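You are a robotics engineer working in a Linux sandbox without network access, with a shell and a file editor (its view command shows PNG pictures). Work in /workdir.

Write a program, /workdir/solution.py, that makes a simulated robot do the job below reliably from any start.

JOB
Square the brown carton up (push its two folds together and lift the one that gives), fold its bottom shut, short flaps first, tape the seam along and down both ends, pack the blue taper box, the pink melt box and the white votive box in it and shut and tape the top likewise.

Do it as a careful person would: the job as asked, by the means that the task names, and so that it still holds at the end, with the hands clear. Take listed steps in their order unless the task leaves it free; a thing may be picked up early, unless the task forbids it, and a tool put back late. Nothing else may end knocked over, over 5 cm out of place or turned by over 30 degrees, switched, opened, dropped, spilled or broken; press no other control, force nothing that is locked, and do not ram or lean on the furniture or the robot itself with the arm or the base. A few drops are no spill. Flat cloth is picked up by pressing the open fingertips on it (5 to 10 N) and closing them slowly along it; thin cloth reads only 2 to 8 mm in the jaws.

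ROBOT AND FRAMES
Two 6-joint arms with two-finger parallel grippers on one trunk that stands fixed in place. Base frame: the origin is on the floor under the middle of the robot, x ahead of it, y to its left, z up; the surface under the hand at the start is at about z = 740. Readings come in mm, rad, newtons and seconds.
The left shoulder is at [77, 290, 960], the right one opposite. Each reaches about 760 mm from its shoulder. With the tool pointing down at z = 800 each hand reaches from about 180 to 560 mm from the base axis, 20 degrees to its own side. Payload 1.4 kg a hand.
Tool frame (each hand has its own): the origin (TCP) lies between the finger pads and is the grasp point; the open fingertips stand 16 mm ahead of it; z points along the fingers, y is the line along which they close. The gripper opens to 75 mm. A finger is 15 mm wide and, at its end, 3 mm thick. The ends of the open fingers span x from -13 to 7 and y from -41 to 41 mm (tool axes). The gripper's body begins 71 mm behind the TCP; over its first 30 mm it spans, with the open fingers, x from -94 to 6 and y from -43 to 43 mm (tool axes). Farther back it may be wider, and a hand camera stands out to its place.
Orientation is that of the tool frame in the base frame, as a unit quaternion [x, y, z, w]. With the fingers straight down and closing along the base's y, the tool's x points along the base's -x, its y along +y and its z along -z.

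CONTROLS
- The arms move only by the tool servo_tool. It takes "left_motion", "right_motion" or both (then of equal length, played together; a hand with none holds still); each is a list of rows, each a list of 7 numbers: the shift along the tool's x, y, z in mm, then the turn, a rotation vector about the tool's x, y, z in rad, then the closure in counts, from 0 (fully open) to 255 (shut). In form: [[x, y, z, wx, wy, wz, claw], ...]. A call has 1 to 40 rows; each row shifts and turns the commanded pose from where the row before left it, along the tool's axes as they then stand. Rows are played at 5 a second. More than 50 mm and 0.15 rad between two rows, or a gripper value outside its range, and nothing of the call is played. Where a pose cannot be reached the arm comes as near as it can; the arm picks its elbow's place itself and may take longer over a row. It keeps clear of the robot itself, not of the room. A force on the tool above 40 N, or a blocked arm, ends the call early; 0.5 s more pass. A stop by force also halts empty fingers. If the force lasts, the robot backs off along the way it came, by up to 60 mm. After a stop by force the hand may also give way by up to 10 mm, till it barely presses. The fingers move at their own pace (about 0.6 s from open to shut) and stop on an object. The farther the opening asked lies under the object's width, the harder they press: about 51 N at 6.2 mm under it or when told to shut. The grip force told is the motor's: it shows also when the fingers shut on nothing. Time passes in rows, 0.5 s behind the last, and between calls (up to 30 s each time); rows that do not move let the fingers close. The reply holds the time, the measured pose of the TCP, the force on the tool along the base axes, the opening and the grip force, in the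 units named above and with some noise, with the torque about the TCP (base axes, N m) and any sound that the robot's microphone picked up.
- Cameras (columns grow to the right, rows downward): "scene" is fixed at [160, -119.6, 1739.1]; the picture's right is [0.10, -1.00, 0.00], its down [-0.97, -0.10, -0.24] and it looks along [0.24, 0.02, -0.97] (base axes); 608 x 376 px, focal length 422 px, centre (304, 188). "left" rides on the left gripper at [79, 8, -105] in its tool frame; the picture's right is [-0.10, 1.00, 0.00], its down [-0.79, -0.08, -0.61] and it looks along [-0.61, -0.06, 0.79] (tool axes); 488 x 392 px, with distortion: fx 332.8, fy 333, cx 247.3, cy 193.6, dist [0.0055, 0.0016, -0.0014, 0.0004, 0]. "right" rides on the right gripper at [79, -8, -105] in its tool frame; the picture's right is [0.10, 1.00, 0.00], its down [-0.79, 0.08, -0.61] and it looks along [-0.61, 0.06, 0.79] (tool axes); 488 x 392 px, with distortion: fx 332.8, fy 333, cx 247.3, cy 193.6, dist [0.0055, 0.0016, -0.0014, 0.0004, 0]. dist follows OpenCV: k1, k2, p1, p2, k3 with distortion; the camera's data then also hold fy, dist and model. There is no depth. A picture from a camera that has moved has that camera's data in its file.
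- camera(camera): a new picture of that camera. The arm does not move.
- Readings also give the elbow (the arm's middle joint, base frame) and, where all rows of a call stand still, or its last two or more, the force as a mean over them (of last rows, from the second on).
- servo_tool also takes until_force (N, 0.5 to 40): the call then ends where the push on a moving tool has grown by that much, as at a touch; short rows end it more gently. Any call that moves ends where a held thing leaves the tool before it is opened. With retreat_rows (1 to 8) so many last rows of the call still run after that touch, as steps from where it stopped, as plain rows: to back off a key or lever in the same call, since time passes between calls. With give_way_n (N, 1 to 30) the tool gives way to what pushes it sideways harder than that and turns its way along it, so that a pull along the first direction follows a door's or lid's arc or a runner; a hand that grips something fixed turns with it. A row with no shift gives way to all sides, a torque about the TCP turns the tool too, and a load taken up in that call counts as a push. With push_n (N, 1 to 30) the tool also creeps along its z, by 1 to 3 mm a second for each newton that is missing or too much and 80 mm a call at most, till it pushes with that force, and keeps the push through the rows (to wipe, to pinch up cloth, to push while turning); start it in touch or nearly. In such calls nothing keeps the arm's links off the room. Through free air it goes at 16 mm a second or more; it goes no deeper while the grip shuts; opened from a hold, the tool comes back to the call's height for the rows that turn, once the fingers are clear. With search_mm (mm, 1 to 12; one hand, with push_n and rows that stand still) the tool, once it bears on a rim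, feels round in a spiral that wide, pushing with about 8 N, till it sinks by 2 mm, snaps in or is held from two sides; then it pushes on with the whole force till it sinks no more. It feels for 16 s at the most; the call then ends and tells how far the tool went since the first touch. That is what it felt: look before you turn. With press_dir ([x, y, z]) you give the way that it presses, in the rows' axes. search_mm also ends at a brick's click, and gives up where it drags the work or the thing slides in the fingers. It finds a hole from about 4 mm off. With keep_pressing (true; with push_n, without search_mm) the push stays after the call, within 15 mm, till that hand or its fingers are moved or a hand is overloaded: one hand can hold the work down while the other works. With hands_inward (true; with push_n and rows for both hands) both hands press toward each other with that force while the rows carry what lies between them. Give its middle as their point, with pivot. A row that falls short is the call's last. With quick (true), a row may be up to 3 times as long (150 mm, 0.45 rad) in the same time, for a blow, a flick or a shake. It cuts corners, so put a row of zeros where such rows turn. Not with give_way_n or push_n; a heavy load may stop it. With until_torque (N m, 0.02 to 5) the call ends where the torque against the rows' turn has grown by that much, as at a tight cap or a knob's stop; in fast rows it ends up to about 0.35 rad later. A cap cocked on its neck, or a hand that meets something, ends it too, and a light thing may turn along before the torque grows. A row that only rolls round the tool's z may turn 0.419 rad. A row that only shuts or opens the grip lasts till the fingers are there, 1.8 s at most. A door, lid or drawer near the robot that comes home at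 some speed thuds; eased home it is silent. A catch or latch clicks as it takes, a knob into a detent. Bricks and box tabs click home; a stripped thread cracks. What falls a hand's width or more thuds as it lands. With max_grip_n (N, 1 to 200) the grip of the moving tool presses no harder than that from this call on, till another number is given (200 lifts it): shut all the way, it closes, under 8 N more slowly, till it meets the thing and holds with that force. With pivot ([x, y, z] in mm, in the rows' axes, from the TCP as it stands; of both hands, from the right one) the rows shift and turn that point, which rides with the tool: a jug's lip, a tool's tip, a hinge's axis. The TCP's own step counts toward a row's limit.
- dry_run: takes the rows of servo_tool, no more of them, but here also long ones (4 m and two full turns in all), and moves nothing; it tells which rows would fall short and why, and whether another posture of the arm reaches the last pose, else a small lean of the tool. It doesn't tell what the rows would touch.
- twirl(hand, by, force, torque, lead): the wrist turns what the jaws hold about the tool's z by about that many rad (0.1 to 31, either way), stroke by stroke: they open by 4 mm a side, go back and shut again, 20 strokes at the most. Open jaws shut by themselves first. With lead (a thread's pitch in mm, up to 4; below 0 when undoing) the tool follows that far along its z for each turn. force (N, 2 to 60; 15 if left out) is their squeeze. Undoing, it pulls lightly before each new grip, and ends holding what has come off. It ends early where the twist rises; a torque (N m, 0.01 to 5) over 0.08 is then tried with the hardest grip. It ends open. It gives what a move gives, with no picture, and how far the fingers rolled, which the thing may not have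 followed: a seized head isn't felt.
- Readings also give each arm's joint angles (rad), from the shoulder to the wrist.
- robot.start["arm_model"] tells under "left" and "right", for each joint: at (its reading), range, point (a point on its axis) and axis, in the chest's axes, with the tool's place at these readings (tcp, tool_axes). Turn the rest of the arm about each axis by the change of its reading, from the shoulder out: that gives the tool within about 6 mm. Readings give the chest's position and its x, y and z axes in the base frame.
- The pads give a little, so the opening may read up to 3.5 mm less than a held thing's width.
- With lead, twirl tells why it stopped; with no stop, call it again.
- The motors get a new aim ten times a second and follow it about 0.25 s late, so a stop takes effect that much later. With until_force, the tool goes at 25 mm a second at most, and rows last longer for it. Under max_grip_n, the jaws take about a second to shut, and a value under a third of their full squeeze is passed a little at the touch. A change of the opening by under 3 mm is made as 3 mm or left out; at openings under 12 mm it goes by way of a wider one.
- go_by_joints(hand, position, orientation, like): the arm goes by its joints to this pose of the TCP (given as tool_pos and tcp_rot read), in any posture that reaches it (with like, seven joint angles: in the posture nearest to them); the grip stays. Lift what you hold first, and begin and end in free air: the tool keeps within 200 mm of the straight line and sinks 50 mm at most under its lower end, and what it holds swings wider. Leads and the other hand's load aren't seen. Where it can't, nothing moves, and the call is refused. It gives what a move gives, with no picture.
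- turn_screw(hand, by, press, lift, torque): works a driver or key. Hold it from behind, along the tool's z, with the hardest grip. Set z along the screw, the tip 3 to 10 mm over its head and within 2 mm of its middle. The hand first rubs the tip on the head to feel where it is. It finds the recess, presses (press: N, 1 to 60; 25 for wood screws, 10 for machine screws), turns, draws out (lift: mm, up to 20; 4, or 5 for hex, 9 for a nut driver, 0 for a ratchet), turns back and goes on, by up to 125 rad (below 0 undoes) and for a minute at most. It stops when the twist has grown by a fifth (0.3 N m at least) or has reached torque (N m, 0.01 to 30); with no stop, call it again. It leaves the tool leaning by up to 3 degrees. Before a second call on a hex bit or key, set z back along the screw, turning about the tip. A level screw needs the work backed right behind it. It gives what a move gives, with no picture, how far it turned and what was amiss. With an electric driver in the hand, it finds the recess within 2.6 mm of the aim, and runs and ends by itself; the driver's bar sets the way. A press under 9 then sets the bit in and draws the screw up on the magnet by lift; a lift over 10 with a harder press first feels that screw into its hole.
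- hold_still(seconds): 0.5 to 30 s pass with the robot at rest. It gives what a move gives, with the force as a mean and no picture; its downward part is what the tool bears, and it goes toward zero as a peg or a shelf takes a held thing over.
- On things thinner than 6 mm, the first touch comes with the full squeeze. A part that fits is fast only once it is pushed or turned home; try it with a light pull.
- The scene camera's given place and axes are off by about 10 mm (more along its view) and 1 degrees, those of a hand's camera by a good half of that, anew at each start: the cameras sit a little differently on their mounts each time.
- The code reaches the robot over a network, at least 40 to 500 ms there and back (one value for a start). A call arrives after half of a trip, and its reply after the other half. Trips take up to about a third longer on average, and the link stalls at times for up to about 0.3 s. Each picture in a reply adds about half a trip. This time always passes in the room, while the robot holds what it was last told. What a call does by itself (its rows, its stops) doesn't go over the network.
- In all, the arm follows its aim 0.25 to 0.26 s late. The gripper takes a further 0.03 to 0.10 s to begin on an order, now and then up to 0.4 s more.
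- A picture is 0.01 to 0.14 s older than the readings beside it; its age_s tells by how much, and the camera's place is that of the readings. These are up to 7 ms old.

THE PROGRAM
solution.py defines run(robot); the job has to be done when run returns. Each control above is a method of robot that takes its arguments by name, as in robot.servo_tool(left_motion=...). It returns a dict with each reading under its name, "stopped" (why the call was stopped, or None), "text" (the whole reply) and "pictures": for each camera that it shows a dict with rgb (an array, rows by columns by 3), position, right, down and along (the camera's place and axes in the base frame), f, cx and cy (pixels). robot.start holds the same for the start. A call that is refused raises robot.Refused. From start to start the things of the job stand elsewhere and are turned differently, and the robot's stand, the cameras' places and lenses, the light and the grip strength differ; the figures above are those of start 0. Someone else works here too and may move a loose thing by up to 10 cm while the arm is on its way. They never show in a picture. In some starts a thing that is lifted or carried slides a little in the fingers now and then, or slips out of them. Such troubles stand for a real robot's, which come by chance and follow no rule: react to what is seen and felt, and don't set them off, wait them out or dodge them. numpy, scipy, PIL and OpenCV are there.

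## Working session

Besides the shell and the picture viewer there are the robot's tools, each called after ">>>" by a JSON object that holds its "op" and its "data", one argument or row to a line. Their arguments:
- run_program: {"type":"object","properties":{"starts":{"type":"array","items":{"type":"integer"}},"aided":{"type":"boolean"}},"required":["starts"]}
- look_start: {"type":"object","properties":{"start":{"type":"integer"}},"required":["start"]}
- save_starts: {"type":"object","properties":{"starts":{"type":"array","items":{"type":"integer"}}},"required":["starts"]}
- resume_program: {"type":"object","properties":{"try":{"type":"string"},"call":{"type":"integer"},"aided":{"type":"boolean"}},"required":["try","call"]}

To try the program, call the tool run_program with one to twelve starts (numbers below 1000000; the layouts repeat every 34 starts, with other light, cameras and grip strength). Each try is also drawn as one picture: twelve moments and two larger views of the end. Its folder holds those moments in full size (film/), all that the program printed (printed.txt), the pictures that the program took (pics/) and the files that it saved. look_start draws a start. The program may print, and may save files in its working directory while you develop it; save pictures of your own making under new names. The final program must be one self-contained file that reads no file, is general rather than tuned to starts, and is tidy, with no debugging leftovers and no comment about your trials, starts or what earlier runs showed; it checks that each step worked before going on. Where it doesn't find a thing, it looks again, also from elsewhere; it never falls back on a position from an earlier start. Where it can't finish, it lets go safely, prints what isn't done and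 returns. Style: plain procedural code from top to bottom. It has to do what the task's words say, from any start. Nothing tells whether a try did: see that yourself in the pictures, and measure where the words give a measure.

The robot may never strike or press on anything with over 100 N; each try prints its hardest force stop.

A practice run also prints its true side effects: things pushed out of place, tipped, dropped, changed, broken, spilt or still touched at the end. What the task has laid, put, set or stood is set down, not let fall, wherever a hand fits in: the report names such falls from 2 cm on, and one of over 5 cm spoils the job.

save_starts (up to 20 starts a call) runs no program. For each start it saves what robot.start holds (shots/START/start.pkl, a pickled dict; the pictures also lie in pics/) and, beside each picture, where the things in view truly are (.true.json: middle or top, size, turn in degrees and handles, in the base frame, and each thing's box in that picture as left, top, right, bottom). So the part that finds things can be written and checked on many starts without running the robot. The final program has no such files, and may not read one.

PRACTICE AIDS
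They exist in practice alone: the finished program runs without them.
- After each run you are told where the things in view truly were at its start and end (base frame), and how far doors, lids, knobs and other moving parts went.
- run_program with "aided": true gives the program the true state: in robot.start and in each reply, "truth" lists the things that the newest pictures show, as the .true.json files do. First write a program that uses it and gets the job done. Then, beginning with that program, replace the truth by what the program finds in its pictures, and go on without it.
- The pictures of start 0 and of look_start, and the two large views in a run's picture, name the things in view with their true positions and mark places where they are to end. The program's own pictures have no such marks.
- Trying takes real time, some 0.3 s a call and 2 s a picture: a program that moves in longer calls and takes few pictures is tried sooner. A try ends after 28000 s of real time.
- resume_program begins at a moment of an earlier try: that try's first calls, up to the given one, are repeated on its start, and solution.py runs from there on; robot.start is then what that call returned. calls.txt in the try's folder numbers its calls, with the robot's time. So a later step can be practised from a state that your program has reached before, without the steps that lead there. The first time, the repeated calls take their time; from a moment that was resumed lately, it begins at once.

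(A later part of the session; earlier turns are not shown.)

```bash
cd /workdir && sed -n 1,290p src/c_steps.py
```

```text
# ---------------------------------------------------------------- the flat carton

def drag_flat(flat, middle, yaw):
    """Slides the flat carton with a fingertip of each hand pressing on it."""
    def spot(hand, share):
        turned = flat['yaw'] + wrap(yaw - flat['yaw']) * share
        return flat['middle'] + (middle - flat['middle']) * share + about(Z, turned) @ spots[hand]

    def touch(hand, share, height, force=None, offset=0):
        point = spot(hand, share) + Z * height + offset
        out = heading(bearing(point - shoulder(hand)))
        return way(point, nearest(hand, point, frame(-Z, -out)), force, 0)

    halfway = about(Z, -(flat['yaw'] + wrap(yaw - flat['yaw']) / 2))
    nearer = np.clip(min(flat['middle'][0], middle[0]) - 370, 0, 50)
    spots = {hand: np.clip(halfway @ vec(-nearer, side, 0), (-150, -100, 0), (150, 100, 0)) for hand, side in zip(HANDS, (125, -125))}
    for hand in HANDS:
        travel(hand, touch(hand, 0, 50))
    move({hand: [touch(hand, 0, 14)] for hand in HANDS})
    play({hand: [touch(hand, 0, 9, -Z * 3), touch(hand, 0, 9, -Z * 8)] for hand in HANDS}, shift=5)
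    lag = {hand: level(place(hand)) - level(spot(hand, 0)) for hand in HANDS}
    for shares in ((0.25, 0.5), (0.75, 1), (1,), (1,)):
        missing = {hand: level(spot(hand, shares[-1]) + lag[hand]) - level(place(hand)) for hand in HANDS}
        if shares == (1,) and max(map(norm, missing.values())) < 8:
            break
        for hand in HANDS:
            adopt(hand, [Z])
        play({hand: [touch(hand, share, 9, unit(missing[hand]) * 2.5 - Z * 8, lag[hand]) for share in shares]
              for hand in HANDS}, shift=12)
    for hand in HANDS:
        adopt(hand, [Z])
    tips = {hand: place(hand) + Z * 45 for hand in HANDS}
    play({hand: [way(tips[hand], nearest(hand, tips[hand], pose(hand)[1]))] for hand in HANDS}, shift=15)


def pin_lower_layer(flat):
    """Stands the left fingertip on the lower flap, where it outreaches the upper one or that has risen from it."""
    right, ahead = heading(flat['yaw']), heading(flat['yaw'] + 90)
    tilt = 38 if flat['open'] > 17 else 30
    pin = frame(right * sin(14) - Z * cos(tilt) + ahead * sin(tilt), ahead * 0.42 - right)
    edge = flat['middle'] - right * 60 - ahead * (DEPTH / 2 + FLAP)
    if flat['open'] > 17:
        seat = edge + ahead * 13 + Z * BOARD
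        travel('left', way(edge - ahead * 25 + Z * 50, pin, gap=0))
        move(dict(left=[way(edge + ahead * 6 + Z * 20, pin)]))
        play(dict(left=[way(seat, pin, -Z * force) for force in (2, 7, 14)]), shift=6)
        return seat, pin

    spot, foot = flat['middle'] - right * 50 + ahead * 45, edge - ahead * 20
    down = nearest('right', spot + Z * 75, frame(-Z - right * 0.45, right))
    travel('left', way(foot + Z * 50, pin, gap=0))
    travel('right', way(spot + Z * 75, down, gap=0))
    move(dict(left=[way(foot + Z * 14, pin)], right=[way(spot + Z * 18, down)]))
    play(dict(left=[way(foot, pin, -Z * force) for force in (0, 4, 10)],
              right=[way(spot + Z * 9, down, -Z * force) for force in (3, 10, 19)]), shift=5)
    edge[2], height = place('left')[2], 8
    for _ in range(4):
        move(dict(left=[way(edge - ahead * back + Z * height, pin) for back in (18, 13)]), shift=6)
        press_on(dict(left=[way(edge - ahead * 7 + Z * height, pin)]), shift=3)
        play(dict(left=[way(edge + ahead * 11 + Z * height, pin)]), shift=2.5)
        seat = edge + ahead * ((place('left') - edge) @ ahead + 7) + Z * 4
        play(dict(left=[way(seat, pin, ahead * push - Z * force) for push, force in ((2, 3), (3, 7), (2.5, 13))]), shift=3)
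        level_found = place('left')[2] - edge[2]
        if 1.6 < level_found < 6:
            lift_off('right', 40)
            return seat, pin
        height += -3 if level_found > 4 else 2
        move(dict(left=[way(place('left') + Z * 3 - ahead * 3, pin), way(edge - ahead * 22 + Z * 14, pin)]), shift=6)
    raise Trouble('the fingertip missed the lower flap')


def square_up(flat):
    """Holds the lower layer down with a fingertip, pushes the far fold toward the other and lifts it."""
    right, ahead = heading(flat['yaw']), heading(flat['yaw'] + 90)
    crease = flat['middle'] + right * 35

    def fold(angle, force=0.0, out=0, up=0):
        radius = np.interp(angle, [0, 15, 45], [148, 148, 132]) + out
        lean = np.interp(angle, [0, 15, 60], [25, 25, 50])
        point = crease + right * radius * cos(angle) + Z * (radius * sin(angle) + up)
        R = frame(-right * sin(lean) - Z * cos(lean), -ahead) @ about(Z, np.interp(angle, [75, 120], [0, -35]))
        return way(point - ahead * np.interp(angle, [15, 90], [55, 62]), R, -right * force, 0)

    def hold(angle):
        return way(seat, pin, ahead * 1.5 + right * min(angle / 15, 3) - Z * min(14 + angle / 6, 19))

    seat, pin = pin_lower_layer(flat)
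    foot, reached = place('left'), flat['open'] - 4 if flat['open'] > 17 else 0
    travel('right', fold(reached, out=22, up=45))
    move(dict(right=[fold(reached, out=22, up=0 if reached else 12)]))
    if not reached:
        play(dict(right=[fold(0, out=20, up=-2)]), shift=8)
        play(dict(right=[fold(0, 2, out=-4), fold(0, 4, out=-4)]), shift=6)
        crease = crease + right * ((place('right') - crease) @ right - 148)
        adopt('right', [right, Z])
        play(dict(right=[fold(*step) for step in ((0, 4.5), (4, 4.5), (8, 4.5), (16, 4))]), shift=6)
    for stage in ((25, 35), (45, 55), (65, 75), (85, 95), (105, 115, 125), (135, 143, 150)):
        angles = [angle for angle in stage if angle > reached]
        if angles and place('left')[2] > foot[2] - 3.5 and norm(place('left') - foot) < 25:
            play(dict(right=[fold(angle, np.interp(angle, [25, 45], [3, 1.5])) for angle in angles],
                      left=[hold(angle) for angle in angles]), shift=7, rest=0)
            reached = angles[-1]
    play(dict(right=[fold(angle) for angle in np.arange(reached, reached / 3 - 1, -10)]), shift=15)
    p, R = pose('right')
    move(dict(right=[(p + right * out + Z * up, R) for out, up in ((20, 10), (40, 30), (60, 60))]), rest=0)
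    p, R = pose('left')
    move(dict(left=[(p + Z * 12, R), (p + Z * 28 - ahead * 22, R), (p + Z * 90 - ahead * 28 - right * 60, R)]), rest=0)


def stand_up(flat, middle, yaw):
    """Takes the squared carton by the edge of its upper flap and stands it with that flap on top."""
    def hold(crease, azimuth, pitch, back=0, gap=None):
        down, side = heading(azimuth) * cos(pitch) - Z * sin(pitch), heading(azimuth - 90)
        fingers = down * cos(30) - side * sin(30)
        return way(crease - down * 42 + side * 15 - fingers * back, frame(fingers, side), gap=gap, on=TCP)

    first, last, tall = flat['yaw'] + 90, yaw + 90, DEPTH + FLAP
    start = (flat['middle'] + heading(flat['yaw']) * WIDTH * (cos(flat['open']) - 0.5) - heading(first) * DEPTH / 2
             + Z * (5 + WIDTH * sin(flat['open'])))
    end = middle + Z * tall + heading(last) * (WIDTH / 2 + 2)
    travel('right', hold(start + Z * 10, first, 26, 105, 75))
    move(dict(right=[hold(start - Z * 20, first, 26, 70)]))
    move(dict(right=[hold(start - Z * 16, first, 26, 40), hold(start - Z * 8, first, 26)]))
    play(dict(right=[hold(start - Z * 4, first, 26, gap=37), hold(start, first, 26, gap=0)]), rest=4, max_grip_n=200)
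    if opening('right') < 1:
        move(dict(right=[hold(start, first, 26, 105, 50)]))
        raise Trouble('the flap was missed')
    stations = (0.05, 40, 225), (0.2, 60, 248), (0.4, 85, tall + 49), (0.6, 96, tall + 24), (1, 96, tall + 14)
    play(dict(right=[hold(level(start + (end - start) * share) + Z * height, first + wrap(last - first) * share, pitch)
                     for share, pitch, height in stations]), shift=20)
    play(dict(right=[hold(end, last, 92)]), shift=8)
    grip('right', 45)
    lift_off('right', 75)


# ---------------------------------------------------------------- the standing carton

RAMP = vec(-25, 0, -3)   # on the sloping back of the shut fingers


def sides(carton):
    """Directions toward the standing carton's near end and toward its near side."""
    return heading(carton['yaw']), heading(carton['yaw'] + 90)


def top_of(carton):
    return vec(*carton['middle'][:2], carton['rim'])


def hinge(carton, name):
    """Middle of an upper flap's crease and the way in which the flap folds."""
    along, across = sides(carton)
    sign = 1 if name.startswith('near') else -1
    if name.endswith('end'):
        return top_of(carton) + along * sign * LENGTH / 2 - Z * BOARD, -sign * heading(carton['yaw'] + carton['shear'])
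    return top_of(carton) + heading(carton['yaw'] + 90 + carton['shear']) * sign * WIDTH / 2, -sign * across


def carry(carton, middle, yaw):
    """Slides the open carton to another place, holding it by its near long flap."""
    def hold(share, up=0, gap=None):
        turned = carton['yaw'] + wrap(yaw - carton['yaw']) * share
        point = top_of(carton) + (middle - carton['middle']) * share + heading(turned + 90) * (WIDTH / 2 + 2) + Z * (48 + up)
        return way(point, nearest('right', point, frame(-Z, camera * heading(turned)), TCP), gap=gap, on=TCP)

    camera = np.sign(heading(carton['yaw'] + wrap(yaw - carton['yaw']) / 2) @ (shoulder('right') - middle))
    travel('right', hold(0, 65, 56))
    move(dict(right=[hold(0)]))
    check(grip('right', 0) > 1, 'the flap was missed')
    move(dict(right=[hold(share, 2) for share in (0.25, 0.5, 0.75, 1)]), shift=15)
    press_on(dict(right=[hold(1, 2)]))
    grip('right', 40)
    lift_off('right', 75)


def nip(point, yaw, tilt, roll, gap, out=0, force=0, lift=0):
    """Waypoints for both hands with their fingertips on the carton's long walls, on either side of a point."""
    along, ways = heading(yaw), {}
    for hand, outward in (('left', np.cross(along, Z)), ('right', np.cross(Z, along))):
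        tip = point + outward * (WIDTH / 2 + BOARD + 3 + out)
        R = frame(-outward * cos(tilt) - Z * sin(tilt), Z * sin(roll) + along * cos(roll))
        ways[hand] = [way(tip, nearest(hand, tip, R, weights=(1, 1, 0.2), margin=6), Z * lift - outward * force, gap)]
    return ways


def align(carton, middle, yaw):
    """Slides and turns the closed carton between the open fingers of both hands."""
    start, end = carton['middle'] + Z * 115, middle + Z * 115
    for hand in HANDS:
        travel(hand, nip(start + Z * 25, carton['yaw'], 30, 90, 60, 40)[hand][0])
    move(nip(start, carton['yaw'], 30, 90, 60, 12))
    for turned, shifted in ((0, 0), (0.33, 0), (0.67, 0), (1, 0.2), (1, 1)):
        play(nip(start + (end - start) * shifted, carton['yaw'] + (yaw - carton['yaw']) * turned, 30, 90, 60, 0, 5), shift=10, rest=0)
    play(nip(end, yaw, 30, 90, 60), shift=5)
    move(nip(end + Z * 10, yaw, 30, 90, 60, 40))


def turn_over(carton):
    """Nips the carton near its middle of mass, lifts it, rolls it over and sets it down."""
    def at(up, tilt, roll, out=0, force=0):
        return nip(carton['middle'] + Z * up, carton['yaw'], tilt, roll, 0, out, force, 0.7 * (up > 110 and force > 0))

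    for hand in HANDS:
        travel(hand, at(140, 18, -98, 45)[hand][0])
    move(at(102, 13, -98, 10))
    for force in (2, 13):
        play(at(102, 13, -98, 0, force), shift=5)
    for step in ((135, 11, -98), (168, 9, -90), (168, 9, -45), (168, 9, 0), (160, 9, 40), (135, 10, 60), (110, 12, 66), (92, 14, 70)):
        play(at(*step, 0, 13), shift=8, turn=0.08, rest=0)
    play(at(84, 21, 72, 0, 6), shift=5)
    move(at(90, 24, 72, 12), shift=5)
    move(at(125, 26, 72, 45), shift=15)


def fold_flap(hand, carton, name):
    """Presses a standing flap over by its edge with the sloping back of the fingers, then flat with their tips."""
    crease, inward = hinge(carton, name)
    short = name.endswith('end')
    if not short:
        crease = crease + sides(carton)[0] * 25

    def at(point, tilt, force=None, on=RAMP):
        return way(point, nearest(hand, point, frame(-Z * cos(tilt) - inward * sin(tilt), -inward), on), force, 0, on)

    def edge(angle):
        return crease + inward * (76 * sin(angle) - 2 * cos(angle)) + Z * (76 * cos(angle) + 2 * sin(angle))

    tilt = 37 if short else 33
    travel(hand, at(edge(0) - inward * 8 + Z * 34, tilt))
    move({hand: [at(edge(0) - inward * 8 + Z * 10, tilt)]})
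    for angle, push, press in ((0, 1, 4), (14, 2, 8), (28, 2, 8), (42, 2, 8), (56, 1, 8), (70, 0, 9)):
        press_on({hand: [at(edge(angle), tilt, inward * push - Z * press)]}, shift=8)
    if short:
        tip, presses = vec(*place(hand)[:2], crease[2]), ((8, 5, 0, 10), (0, 11, 0, 11), (-10, 17, 0, 10), (-16, 22, 0, 8))
    else:
        tip, presses = crease + inward * 46, ((16, 6, 3, 9), (4, 12, 1.5, 11), (0, 16, 0, 12))
    for up, lean, push, press in presses:
        adopt(hand, [Z])
        play({hand: [at(tip + Z * up, tilt - lean, inward * push - Z * press, TIP)]}, shift=8)
    reached = place(hand)[2] - tip[2]
    move({hand: [at(tip + Z * 15 - inward * 5, 20, -Z * 2, TIP), at(tip + Z * 45 - inward * 12, 20, None, TIP),
                 at(tip + Z * 105 - inward * 15, 15, None, TIP)]}, shift=10, rest=0)
    check(reached < 22, 'the flap at the %s did not give' % name)


def crease_flap(carton, name):
    """Squeezes a half-folded short flap toward the inside of its wall, so that it stays down."""
    crease, inward = hinge(carton, name)
    across = unit(np.cross(Z, inward))
    across = across * np.sign(across @ sides(carton)[1])

    def at(outer, gap, up, press=0):
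        point = crease + inward * (gap / 2 - outer) + across * 42 + Z * up
        return way(point, nearest('right', point, frame(across * 0.08 - Z, across)), -Z * press, gap)

    def work(station, **options):
        """The flap springs about between the jaws, so a stop for a thing that has left them does not count."""
        for _ in range(4):
            try:
                adopt('right', [Z])
                return play(dict(right=[at(*station)]), shift=8, **options)
            except Trouble as trouble:
                check('left the tool' in str(trouble), str(trouble))

    travel('right', at(15, 58, 95))
    move(dict(right=[at(15, 58, 50)]))
    for outer, gap, up, press in ((15, 58, 28, 2), (15, 58, 8, 6), (14, 57, -12, 7), (9, 50, -30, 6), (6, 44, -44, 4)):
        work((outer, gap, up, press))
        check(place('right')[2] < crease[2] + up + 22, 'the fingers did not get astride the wall')
    for gap in (34, 24):
        work((5, gap, -46, 3), rest=3, max_grip_n=25)
    squeezed = opening('right')
    for station in ((6, 36, -44, 2), (8, 44, -30, 1), (10, 50, -10), (12, 52, 30), (12, 52, 100)):
        work(station, rest=0, free=True)
    check(squeezed < 41, 'the flap at the %s did not give' % name)


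def shove_contents(carton):
    """Spreads the fingers between the far end and the upper boxes, which moves these under the near flap."""
    crease, inward = hinge(carton, 'far end')
    across = sides(carton)[1]

    def at(inside, height, lean, gap=0, push=0):
        point = level(crease + inward * inside + across * 34) + Z * height
        R = frame(across * 0.08 - Z * cos(lean) - inward * sin(lean), across)
        return way(point, nearest('right', point, R), inward * push, gap)

    travel('right', at(45, 200, 15))
```

```bash
cd /workdir && sed -n 290,520p src/c_steps.py
```

```text
    travel('right', at(45, 200, 15))
    move(dict(right=[at(30, 140, 25), at(12, 95, 28)]))
    move(dict(right=[at(7, 70, 28), at(7, 52, 28)]))
    check(place('right')[2] < TABLE + 63, 'the fingers did not get behind the boxes')
    for step in ((16, 54, 24, 20, 1), (26, 58, 22, 45, 1), (40, 62, 20, 75, 1)):
        press_on(dict(right=[at(*step)]), shift=6, rest=2)
    move(dict(right=[at(50, 75, 10, 20), at(55, 130, 5, 0), at(55, 200, 5)]), shift=15)


def hold_shut(carton):
    """Presses both long flaps flat with the left fingers astride the seam, and keeps them so."""
    along = sides(carton)[0]
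    point = top_of(carton) + along * 55
    R = frame(-along * sin(35) - Z * cos(35), along)
    travel('left', way(point + Z * 100, R, gap=75))
    move(dict(left=[way(point + Z * 60, R)]))
    for height, gap, force in ((42, 75, 4), (30, 62, 10), (18, 46, 12), (8, 40, 13), (4, 40, 15)):
        press_on(dict(left=[way(point + Z * height, R, -Z * force, gap)]), shift=8, rest=2)
    check(abs(place('left')[2] - point[2] - 4) < 14, 'the long flaps did not close')


# ---------------------------------------------------------------- the boxes

WEIGHTS = dict(blue=1.5, pink=1.2, white=1.5)


def on_box(box, grasp, up=0.0, gap=None):
    """The left fingers astride a box; the grasp gives their place along it, their height and their tilt."""
    ahead, height, pitch = grasp
    along = heading(box['yaw'])
    point = box['middle'] + along * ahead + Z * (height + up)
    R = frame(along * sin(pitch) - Z * cos(pitch), along)
    return way(point, nearest('left', point, R, weights=(1.5, 0.5, 1.5), margin=5), gap=gap)


def within_reach(box):
    return on_box(box, (0, 10, 0), 30)[1][2, 2] < -cos(7)


def hook_box(box):
    """Draws a box nearer with the fingertips behind its far side."""
    length, width, height = SIZES[box['name']]
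    base = level(shoulder('left'))
    out = unit(box['middle'] - base)
    along, across = (v * np.sign(v @ out) for v in (heading(box['yaw']), heading(box['yaw'] + 90)))
    home = unit(vec(ROOM['front'] + 100, ROOM['left'] - 170, TABLE) - box['middle'])
    if along @ home < -cos(25) and norm(box['middle'] + along * length / 2 - base) < 665:
        spot, pull = box['middle'] + along * (length / 2 + 20), -along
    else:
        spots = [box['middle'] - along * back + across * (width / 2 + 20) for back in np.linspace(0, length / 2 - 16, 5)]
        spot = min(spots, key=lambda spot: max(norm(spot - base), 705))
        pull = unit(home - across)

    def at(pulled, up):
        point = spot + pull * pulled + Z * up
        return way(point, nearest('left', point, frame(-Z, np.cross(out, Z)), weights=(0.25, 0.25, 0.5), margin=14), gap=0)

    far = np.clip(norm(box['middle'] - base) - 465, 80, 130)
    travel('left', at(10, height + 45))
    move(dict(left=[at(0, height + 12), at(0, height - 14), at(far / 2, height - 15), at(far, height - 16),
                    at(far - 8, height + 10), at(far - 5, height + 60)]), shift=12)


def take_box(name, ahead=0, pitch=0, depth=20):
    """Picks a box up from the table and gives the grasp; it looks again and draws the box nearer as it has to."""
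    length, width, height = SIZES[name]
    grasp = ahead, max(height - depth, 9), pitch
    for _ in range(12):
        box, seen = ROOM[name], None
        if within_reach(box):
            travel('left', on_box(box, (60, height + 80, 0), gap=75))
            seen = find_box(shoot('left'), name, box['middle'], 110)
        else:
            hook_box(box)
        ROOM[name] = seen or seek_box(name)
        if not seen or norm(seen['middle'] - box['middle']) > 25:
            continue
        travel('left', on_box(seen, grasp, 45, min(75, width + 22)))
        move(dict(left=[on_box(seen, grasp)]), shift=15)
        if abs(grip('left', 0, 25) - width) < 6:
            (p, R), along = pose('left'), heading(seen['yaw'])
            inside = [(*(R.T @ (seen['middle'] + along * share * (length / 2 - 22) + Z * height / 2 - p)), 32) for share in (-1, 0, 1)]
            tip = place('left') - seen['middle']
            taken = tip @ along, tip[2], math.degrees(math.asin(R[:, 2] @ along))
            HAND['left'].update(load=(Z * WEIGHTS[name], np.array(inside[1][:3])), held=inside, taken=(seen, taken))
            move(dict(left=[on_box(seen, taken, 70)]), shift=15)
            return taken
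        let_go('left', 75)
        lift_off('left', 70)
    raise Trouble('the %s box could not be picked up' % name)


def lay_box(box, grasp):
    travel('left', on_box(box, grasp, 60))
    move(dict(left=[on_box(box, grasp, 12), on_box(box, grasp, -1)]), shift=12)
    let_go('left', SIZES[box['name']][1] + 10)
    ROOM[box['name']] = box
    move(dict(left=[on_box(box, grasp, 65)]))


def lower_box(box, grasp, rim, slide):
    """Lowers the held box into the carton and slides it from there to its place."""
    start = dict(box, middle=box['middle'] - slide)
    clear = rim + FLAP + 20 - box['middle'][2]
    travel('left', on_box(start, grasp, clear))
    for up in np.linspace(clear, 6, 4)[1:]:
        move(dict(left=[on_box(start, grasp, up)]), shift=12)
        check((place('left') - start['middle'])[2] < grasp[1] + up + 15, 'the %s box caught on something' % box['name'])
    for _ in range(4):
        if (on_box(box, grasp)[0] - pose('left')[0]) @ slide > 2.5 * norm(slide):
            press_on(dict(left=[on_box(box, grasp, 5)]), shift=6)
    move(dict(left=[on_box(box, grasp, -1)]), shift=8)
    let_go('left', SIZES[box['name']][1] + 10)
    move(dict(left=[on_box(box, grasp, up) for up in np.linspace(0, clear, 5)[1:]]), shift=15, rest=0)


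# ---------------------------------------------------------------- the tape gun
# Its frame: origin in the roller, x along the handle toward the roller, y toward the roll of tape.

HUB = vec(-109, 62, -29)                                                      # on the table under the roll's middle
GUN = ((-280, 35, 22), (-109, 62, 60), (-50, 20, 32), (0, 0, 28))             # balls that fill it
TO_SHIFT = vec(-205, 35, 0), frame(X * sin(18) - Z * cos(18), -X)             # grasps: the tool's place and axes
TO_TAPE = vec(-210, 35, 6), frame(X * sin(20) - Z * cos(20), X)


def on_gun(gun, grasp, back=0, up=0, gap=None):
    axes = about(Z, gun['yaw'])
    R = axes @ grasp[1]
    return way(gun['middle'] + axes @ (grasp[0] - HUB) - R[:, 2] * back + Z * up, R, gap=gap, on=TCP)


def take_gun(gun, grasp, rise):
    travel('right', on_gun(gun, grasp, 85, gap=60))
    move(dict(right=[on_gun(gun, grasp)]))
    check(abs(grip('right', 0) - 21.5) < 5, "the tape gun's handle was missed")
    inside = [(*(grasp[1].T @ (vec(x, y, 0) - grasp[0])), r) for x, y, r in GUN]
    HAND['right'].update(load=(Z * 4, np.array(inside[1][:3])), held=inside, taken=(gun, grasp))
    play(dict(right=[on_gun(gun, grasp, up=rise)]))


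def lay_gun(gun, grasp):
    move(dict(right=[on_gun(gun, grasp, up=15)]))
    HAND['right'].update(load=None, held=[])
    play(dict(right=[on_gun(gun, grasp)]), shift=6)
    let_go('right', 60)
    ROOM['gun'] = dict(gun, name='gun')
    move(dict(right=[on_gun(gun, grasp, 90)]))


def steady(carton):
    """Moves the left hand from the seam onto the far long flap, where it holds the carton down."""
    along, across = sides(carton)
    point, R = place('left'), pose('left')[1]
    move(dict(left=[way(point, R), way(point + Z * 25 + along * 10, R, gap=0)]), shift=10)
    point = top_of(carton) + Z * BOARD / 2 + along * 45 - across * 58
    R = nearest('left', point, frame(-0.45 * along + 0.5 * across - 0.7 * Z, along))
    move(dict(left=[way(point + Z * 25, R), way(point + Z * 6, R)]))
    play(dict(left=[way(point, R, -Z * 4)]))
    adopt('left', [Z])
    play(dict(left=[way(point, R, -Z * force) for force in (9, 14, 18)]))


def tape_seam(carton):
    """Rolls tape up the far end, along the seam and down the near end, and cuts it. True if it ran in one piece."""
    along = sides(carton)[0]
    top = top_of(carton) + Z * BOARD / 2
    roller, deck = TO_TAPE[1].T @ -TO_TAPE[0], 12.5
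    wall = LENGTH / 2 + BOARD + deck

    def at(ahead, up, slope, push=0.0, press=0.0):
        nose = -(along * cos(slope) + Z * sin(slope))
        R = frame(np.cross(nose, Z * cos(slope) - along * sin(slope)), nose) @ TO_TAPE[1]
        return way(top + along * ahead + Z * up, R, along * push - Z * press, on=roller)

    def roll(*stations):
        LINK['heard'] = ''
        for station in stations:
            adopt('right', [along, Z], roller)
            play(dict(right=[at(*station)]), shift=6, turn=0.05)
        return LINK['heard']

    def fly(*stations):
        move(dict(right=[at(*station) for station in stations]), shift=8)

    def reached(direction):
        return (place('right', roller) - top) @ direction

    arch('right', at(-wall - 54, -45, 86), roller, 45)
    fly((-wall - 25, -55, 86))
    roll((-wall, -55, 86, 1), (-wall, -55, 86, 3.5))
    shift = along * (reached(along) + wall - 2)
    top = top + shift
    roll((-wall, -55, 86, 4.5), (-wall, -35, 86, 4.5, -1))
    legs = [roll((-wall, -18, 84, 4.5, -1))]
    for up in range(-8, 35, 7):
        if reached(along) < -wall + 10:
            legs[0] += roll((-wall, up, 80, 4, -1))
    landing = max(reached(along), -92)
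    fly((reached(along), reached(Z) + 6, 78), (landing, deck + 8, 77))
    legs.append(roll((landing, deck, 76, 0, 2), (landing, deck, 76, 0, 4)))
    top = top + Z * (reached(Z) - deck)
    legs[1] += roll((landing, deck, 76, 0, 5), (-62, deck, 78, 1, 5), (-40, deck, 78, 1, 5))
    steady(carton)
    for ahead, slope in ((-15, 75), (15, 68), (45, 55), (65, 45), (78, 38)):
        legs[1] += roll((ahead, deck, slope, 0, 5))
        top = top + Z * (reached(Z) - deck + 2) * 0.7
    top = top - shift * 0.35
    for ahead in (86, 93, 99, 105):
        if reached(along) < 93:
            legs[1] += roll((ahead, deck, 36, 0, 5))
    roll((96, deck + 3, 36))
    fly((96, deck + 6, 36), (wall + 12, deck + 4, 34), (wall + 12, -13, 34))
    legs.append(roll((wall, -13, 34, -1.5), (wall, -13, 34, -3.5)))
    top = top + along * (reached(along) - wall + 2)
    legs[2] += roll((wall, -13, 34, -4.5), (wall, -32, 34, -4.5, 1))
    roll((wall, -54, 34, -4.5, 1), (wall, -54, 48, -3), (wall + 20, -54, 50))
    fly((wall + 20, 50, 50))
    move(dict(right=[at(wall + 45, 50, 50), at(wall + 45, 150, 50)]), shift=15)
    lift_off('left', 60)
    return all('rip' in heard and 'snap' not in heard for heard in legs)
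```

```bash
cd /workdir && cat src/d_job.py
```

```text
# ---------------------------------------------------------------- looking

FLAPS = 'near end', 'far end', 'near side', 'far side'


def seek_flat():
    return seek('carton', find_flat, 'right', ((420, -150), (500, -300), (500, 0)))


def seek_lying():
    flat = ROOM['flat']
    ROOM['flat'] = flat = seek('carton', partial(find_lying, flat=flat), 'right', [flat['middle']])
    ROOM['blocks'] = [(flat['middle'] + Y * 75, Y, (140, 130), TABLE + 160)] if flat['open'] > 50 else []
    return flat


def expect(**changes):
    """Notes how the standing carton ought to be by now, and keeps the arms' ways clear of it."""
    ROOM['carton'] = carton = dict(ROOM.get('carton', {}), **changes)
    ROOM['blocks'] = [(carton['middle'], heading(carton['yaw']), (118, 88), height_of(carton) + 2)]
    return carton


def expect_bent(name, angle):
    expect(bends=[angle if flap == name else bend for flap, bend in zip(FLAPS, ROOM['carton']['bends'])])


def seek_standing():
    carton = ROOM['carton']
    return expect(**seek('carton', partial(find_standing, carton=carton), 'right', [carton['middle']]))


def seek_box(name):
    spots = (ROOM.get(name, dict(middle=(400, 150)))['middle'], (380, 380), (600, 100), (400, -100))
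    return seek(name + ' box', partial(find_box, name=name), 'left', spots)


def seek_gun():
    spots = (ROOM.get('gun', dict(middle=(450, -450)))['middle'], (450, -200), (400, -650))
    ROOM['gun'] = seek('tape gun', find_gun, 'right', spots)
    return ROOM['gun']


def station(x, y, inset=112):
    """A place for the standing carton, far enough from the table's edge."""
    return vec(max(x, ROOM['front'] + inset), y, TABLE)


def bring(middle, yaw, near=45, aligned=12):
    """Looks at the open carton, and moves it if it does not stand about as wanted."""
    for _ in range(4):
        carton = seek_standing()
        if norm(carton['middle'] - middle) < near and abs(wrap(carton['yaw'] - yaw)) < aligned:
            return carton
        carry(carton, middle, yaw)
        expect(middle=middle, yaw=yaw)
    raise Trouble('the carton could not be moved')


# ---------------------------------------------------------------- the steps of the job

def get_bearings():
    flat = seek_flat()
    park()
    cameras = [shoot('scene')]
    for hand in HANDS:
        for q in viewpoints(hand, flat['middle'], 6):
            travel(hand, (*forward(hand, q)[:2], claw(0)))
            cameras.append(shoot(hand))
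        park(hand)
    check(norm(seek_flat()['middle'] - flat['middle']) < 5, 'the carton was moved meanwhile')
    calibrate(cameras, (*flat['middle'][:2], flat['yaw'], flat['open']))


def survey():
    ROOM['flat'] = flat = seek_flat()
    solids = lying_shape(*flat['middle'][:2], flat['yaw'], flat['open'])
    for name in SIZES:
        ROOM[name] = seek_box(name)
        solids += box_shape(name, *ROOM[name]['middle'][:2], ROOM[name]['yaw'])
    right = seek_gun()['middle'][1] + 55
    park()
    ROOM['front'], ROOM['left'] = measure_table(shoot('scene'), solids)
    ROOM['spot'] = vec(max(468, ROOM['front'] + 165), max(-135, right + 290), TABLE)
    end, ROOM['row'] = ROOM['spot'][1] + 285 + sum(size[0] + 25 for size in SIZES.values()), []
    for name in sorted(SIZES, key=lambda name: norm(ROOM[name]['middle'] - shoulder('left'))):
        middle = vec(ROOM['front'] + 66, end - SIZES[name][0] / 2, TABLE)
        end -= SIZES[name][0] + 25
        ROOM['row'].append(dict(name=name, middle=middle, yaw=90 if middle[1] < shoulder('left')[1] else 270))


def put_aside(number):
    """Lays a box in the row along the table's front edge, out of the carton's way."""
    box = ROOM['row'][number]
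    lay_box(box, take_box(box['name']))


def lay_out():
    """Drags the carton, while it lies about flat, to where both hands can work on it."""
    for _ in range(5):
        flat = seek_lying()
        off, turn = flat['middle'] - ROOM['spot'], wrap(-93 - flat['yaw'])
        if flat['open'] > 30 or (abs(off[0]) < 14 and abs(off[1]) < 25 and abs(turn) < 7):
            return flat
        yaw = flat['yaw'] + np.clip(turn, -60, 60)
        drag_flat(flat, ROOM['spot'], yaw)
        ROOM['flat'] = dict(flat, middle=ROOM['spot'], yaw=yaw)
    raise Trouble('the carton did not follow the fingers')


def open_carton():
    flat = lay_out()
    if flat['open'] < 72:
        square_up(flat)
        check(seek_lying()['open'] > 72, 'the carton did not stay open')


def stand_carton():
    stand_up(seek_lying(), station(420, -85), 125)
    expect(middle=station(420, -85), yaw=125, shear=0, give=10, rim=TABLE + DEPTH + FLAP, bends=[0, 0, 0, 0])
    seek_standing()


def fold_short(name):
    fold_flap('right', bring(station(420, -85), 125), name)
    expect_bent(name, 60)


def crease_short(name):
    crease_flap(bring(station(420, -85), 125, 60, 16), name)
    expect_bent(name, 85)
    expect(give=3)


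def fold_long(name):
    """The carton slides across as a long flap is folded, the empty one most, and is set off its place by as much."""
    empty = ROOM['carton']['rim'] > TABLE + DEPTH + FLAP / 2
    offset, near, aligned = (-28 * empty, 22, 6) if name == 'far side' else (20, 32, 10)
    fold_flap('left', bring(station(435, -100) + heading(233) * offset, 143, near, aligned), name)
    expect_bent(name, 40)


def shift_gun(goal):
    for _ in range(4):
        gun = seek_gun()
        if norm(gun['middle'] - goal['middle']) < 22 and abs(wrap(gun['yaw'] - goal['yaw'])) < 10:
            return
        grasps = [grasp for grasp in (TO_SHIFT, TO_TAPE)
                  if all(posture('right', *on_gun(at, grasp)[:2]) is not None for at in (gun, goal))]
        check(grasps, 'the tape gun is out of reach')
        travel('right', on_gun(gun, grasps[0], 150, gap=60))
        gun = find_gun(shoot('right'), gun['middle'], 110) or gun
        take_gun(gun, grasps[0], 22)
        ROOM.setdefault('gun home', gun)
        play(dict(right=[on_gun(goal, grasps[0], up=22)]))
        lay_gun(goal, grasps[0])
    raise Trouble('the tape gun could not be shifted')


def ready_gun():
    """Turns the tape gun so that the right hand can take it the way it needs it."""
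    shift_gun(dict(middle=vec(max(425, ROOM['front'] + 90), -415, TABLE), yaw=68))


def return_gun():
    shift_gun(ROOM['gun home'])


def put_gun_down():
    travel('right', on_gun(*HAND['right']['taken'], up=70))
    lay_gun(*HAND['right']['taken'])


def tape():
    ready_gun()
    carton = seek_standing()
    take_gun(ROOM['gun'], TO_TAPE, 40)
    hold_shut(carton)
    held = find_standing(shoot('scene'), dict(carton, bends=[90] * 4, give=1))
    check(held and norm(held['middle'] - carton['middle']) < 16, 'the long flaps did not close')
    expect(bends=[90] * 4, give=1)
    whole = tape_seam(carton)
    park('left')
    put_gun_down()
    check(seek_standing()['tape'] > 0.85 and whole, 'the tape did not run in one piece')


def turn_upright():
    middle = station(425, min(-40, ROOM['left'] - 250))
    yaw = bearing((shoulder('left') + shoulder('right')) / 2 - middle) % 360
    if seek_standing()['tape'] > 0.5:
        expect(rim=TABLE + DEPTH + FLAP, bends=[90] * 4)
        align(seek_standing(), middle, yaw)
        expect(middle=middle, yaw=yaw)
        carton = seek_standing()
        check(abs(carton['yaw'] - yaw) < 9 and abs(carton['middle'][1] - middle[1]) < 25, 'the carton could not be turned')
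        expect(rim=TABLE + DEPTH + 2, bends=[0] * 4)
        turn_over(carton)
        check(seek_standing()['tape'] < 0.5, 'the carton did not roll over')


def pack(name):
    """The blue box lies lengthwise on the bottom, the others across it and away from the near end."""
    carton = bring(station(415, -20, 85), 230, 25, 8)
    along = -sides(carton)[0]
    yaw, floor = bearing(along), carton['middle'] + Z * 2 * BOARD
    if norm(ROOM[name]['middle'] - carton['middle']) < 60:
        return
    if name == 'blue':
        lower_box(dict(name=name, middle=floor + Z * 10, yaw=yaw), take_box(name, 15, 15, 11), carton['rim'], 0 * along)
    else:
        ahead, slide = dict(pink=(-44, -4), white=(0, -25))[name]
        box = dict(name=name, middle=floor + along * ahead + Z * SIZES['blue'][2], yaw=yaw + 90)
        lower_box(box, take_box(name, 30, 4, 15), carton['rim'], along * slide)


def turn_to_close():
    if ROOM['carton']['yaw'] > 180:
        expect(yaw=ROOM['carton']['yaw'] - 180)
    bring(station(420, -85), 125)


def make_room():
    shove_contents(bring(station(420, -85), 125, 60, 16))


def back_off():
    """Gets both hands clear after something went wrong, and lays down what they carry."""
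    for hand in HANDS:
        if HAND[hand]['load'] is not None and opening(hand) < 15:
            thing = HAND[hand]['taken'][0]
            ROOM[thing['name']] = dict(thing, middle=level(place(hand, HAND[hand]['load'][1])))
            HAND[hand].update(load=None, held=[])
    for hand in reversed(HANDS):
        if HAND[hand]['load'] is None:
            grip(hand, min(opening(hand) + 18 * (opening(hand) > 1), 75))
        behind = 60 - forward(hand, joints(hand))[2][4][0]
        with suppress(Trouble):
            if behind > 0 and abs(place(hand)[1]) < 200:
                move({hand: [(pose(hand)[0] + X * behind + Z * 60, pose(hand)[1])]})
            if place(hand)[2] < TABLE + 260:
                lift_off(hand, 110)
    if HAND['left']['load'] is not None:
        lay_box(*HAND['left']['taken'])
    if HAND['right']['load'] is not None:
        park('left')
        put_gun_down()
    park()


def job():
    """The steps of the job, each with its name and with how often it may be tried."""
    def closing(part, between):
        return [('fold the near short %s flap' % part, 3, partial(fold_short, 'near end')),
                ('crease that flap', 5, partial(crease_short, 'near end')),
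                *between,
                ('fold the far short %s flap' % part, 3, partial(fold_short, 'far end')),
                ('crease that flap', 5, partial(crease_short, 'far end')),
                ('fold the far long %s flap' % part, 3, partial(fold_long, 'far side')),
                ('fold the near long %s flap' % part, 3, partial(fold_long, 'near side')),
                ('tape the %s' % part, 4, tape)]

    return [('calibrate the arms and cameras', 3, get_bearings),
            ('find the things', 2, survey),
            *[('put a box aside', 3, partial(put_aside, number)) for number in range(len(SIZES))],
            ('square the carton up', 10, open_carton),
            ('stand the carton up', 3, stand_carton),
            *closing('bottom', []),
            ('turn the carton over', 4, turn_upright),
            *[('pack the %s box' % name, 4, partial(pack, name)) for name in SIZES],
            ('turn the carton round', 3, turn_to_close),
            *closing('top', [('make room for the far flap', 3, make_room)]),
            ('put the tape gun back', 3, return_gun),
            ('get the hands clear', 2, park)]


def attempt(step, tries):
    """Does a step, backing off and beginning anew when it goes wrong. Gives the last trouble, if it never worked."""
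    for _ in range(tries):
        try:
            step()
            return None
        except (Trouble, LINK['robot'].Refused) as trouble:
            last = trouble
        for _ in range(2):
            with suppress(Trouble, LINK['robot'].Refused):
                back_off()
                break
    return last


def run(robot):
    LINK.update(robot=robot, now=robot.start, heard='')
    load_arms(robot.start)
    to_do = job()
    for index, (name, tries, step) in enumerate(to_do):
        trouble = attempt(step, tries)
        if trouble:
            if 'gun home' in ROOM:
                attempt(return_gun, 2)
            print('Could not %s: %s.' % (name, trouble))
            print('Not done: %s.' % '; '.join(name for name, _, _ in to_do[index:]))
            return
    print('The carton is packed and taped shut.')
```

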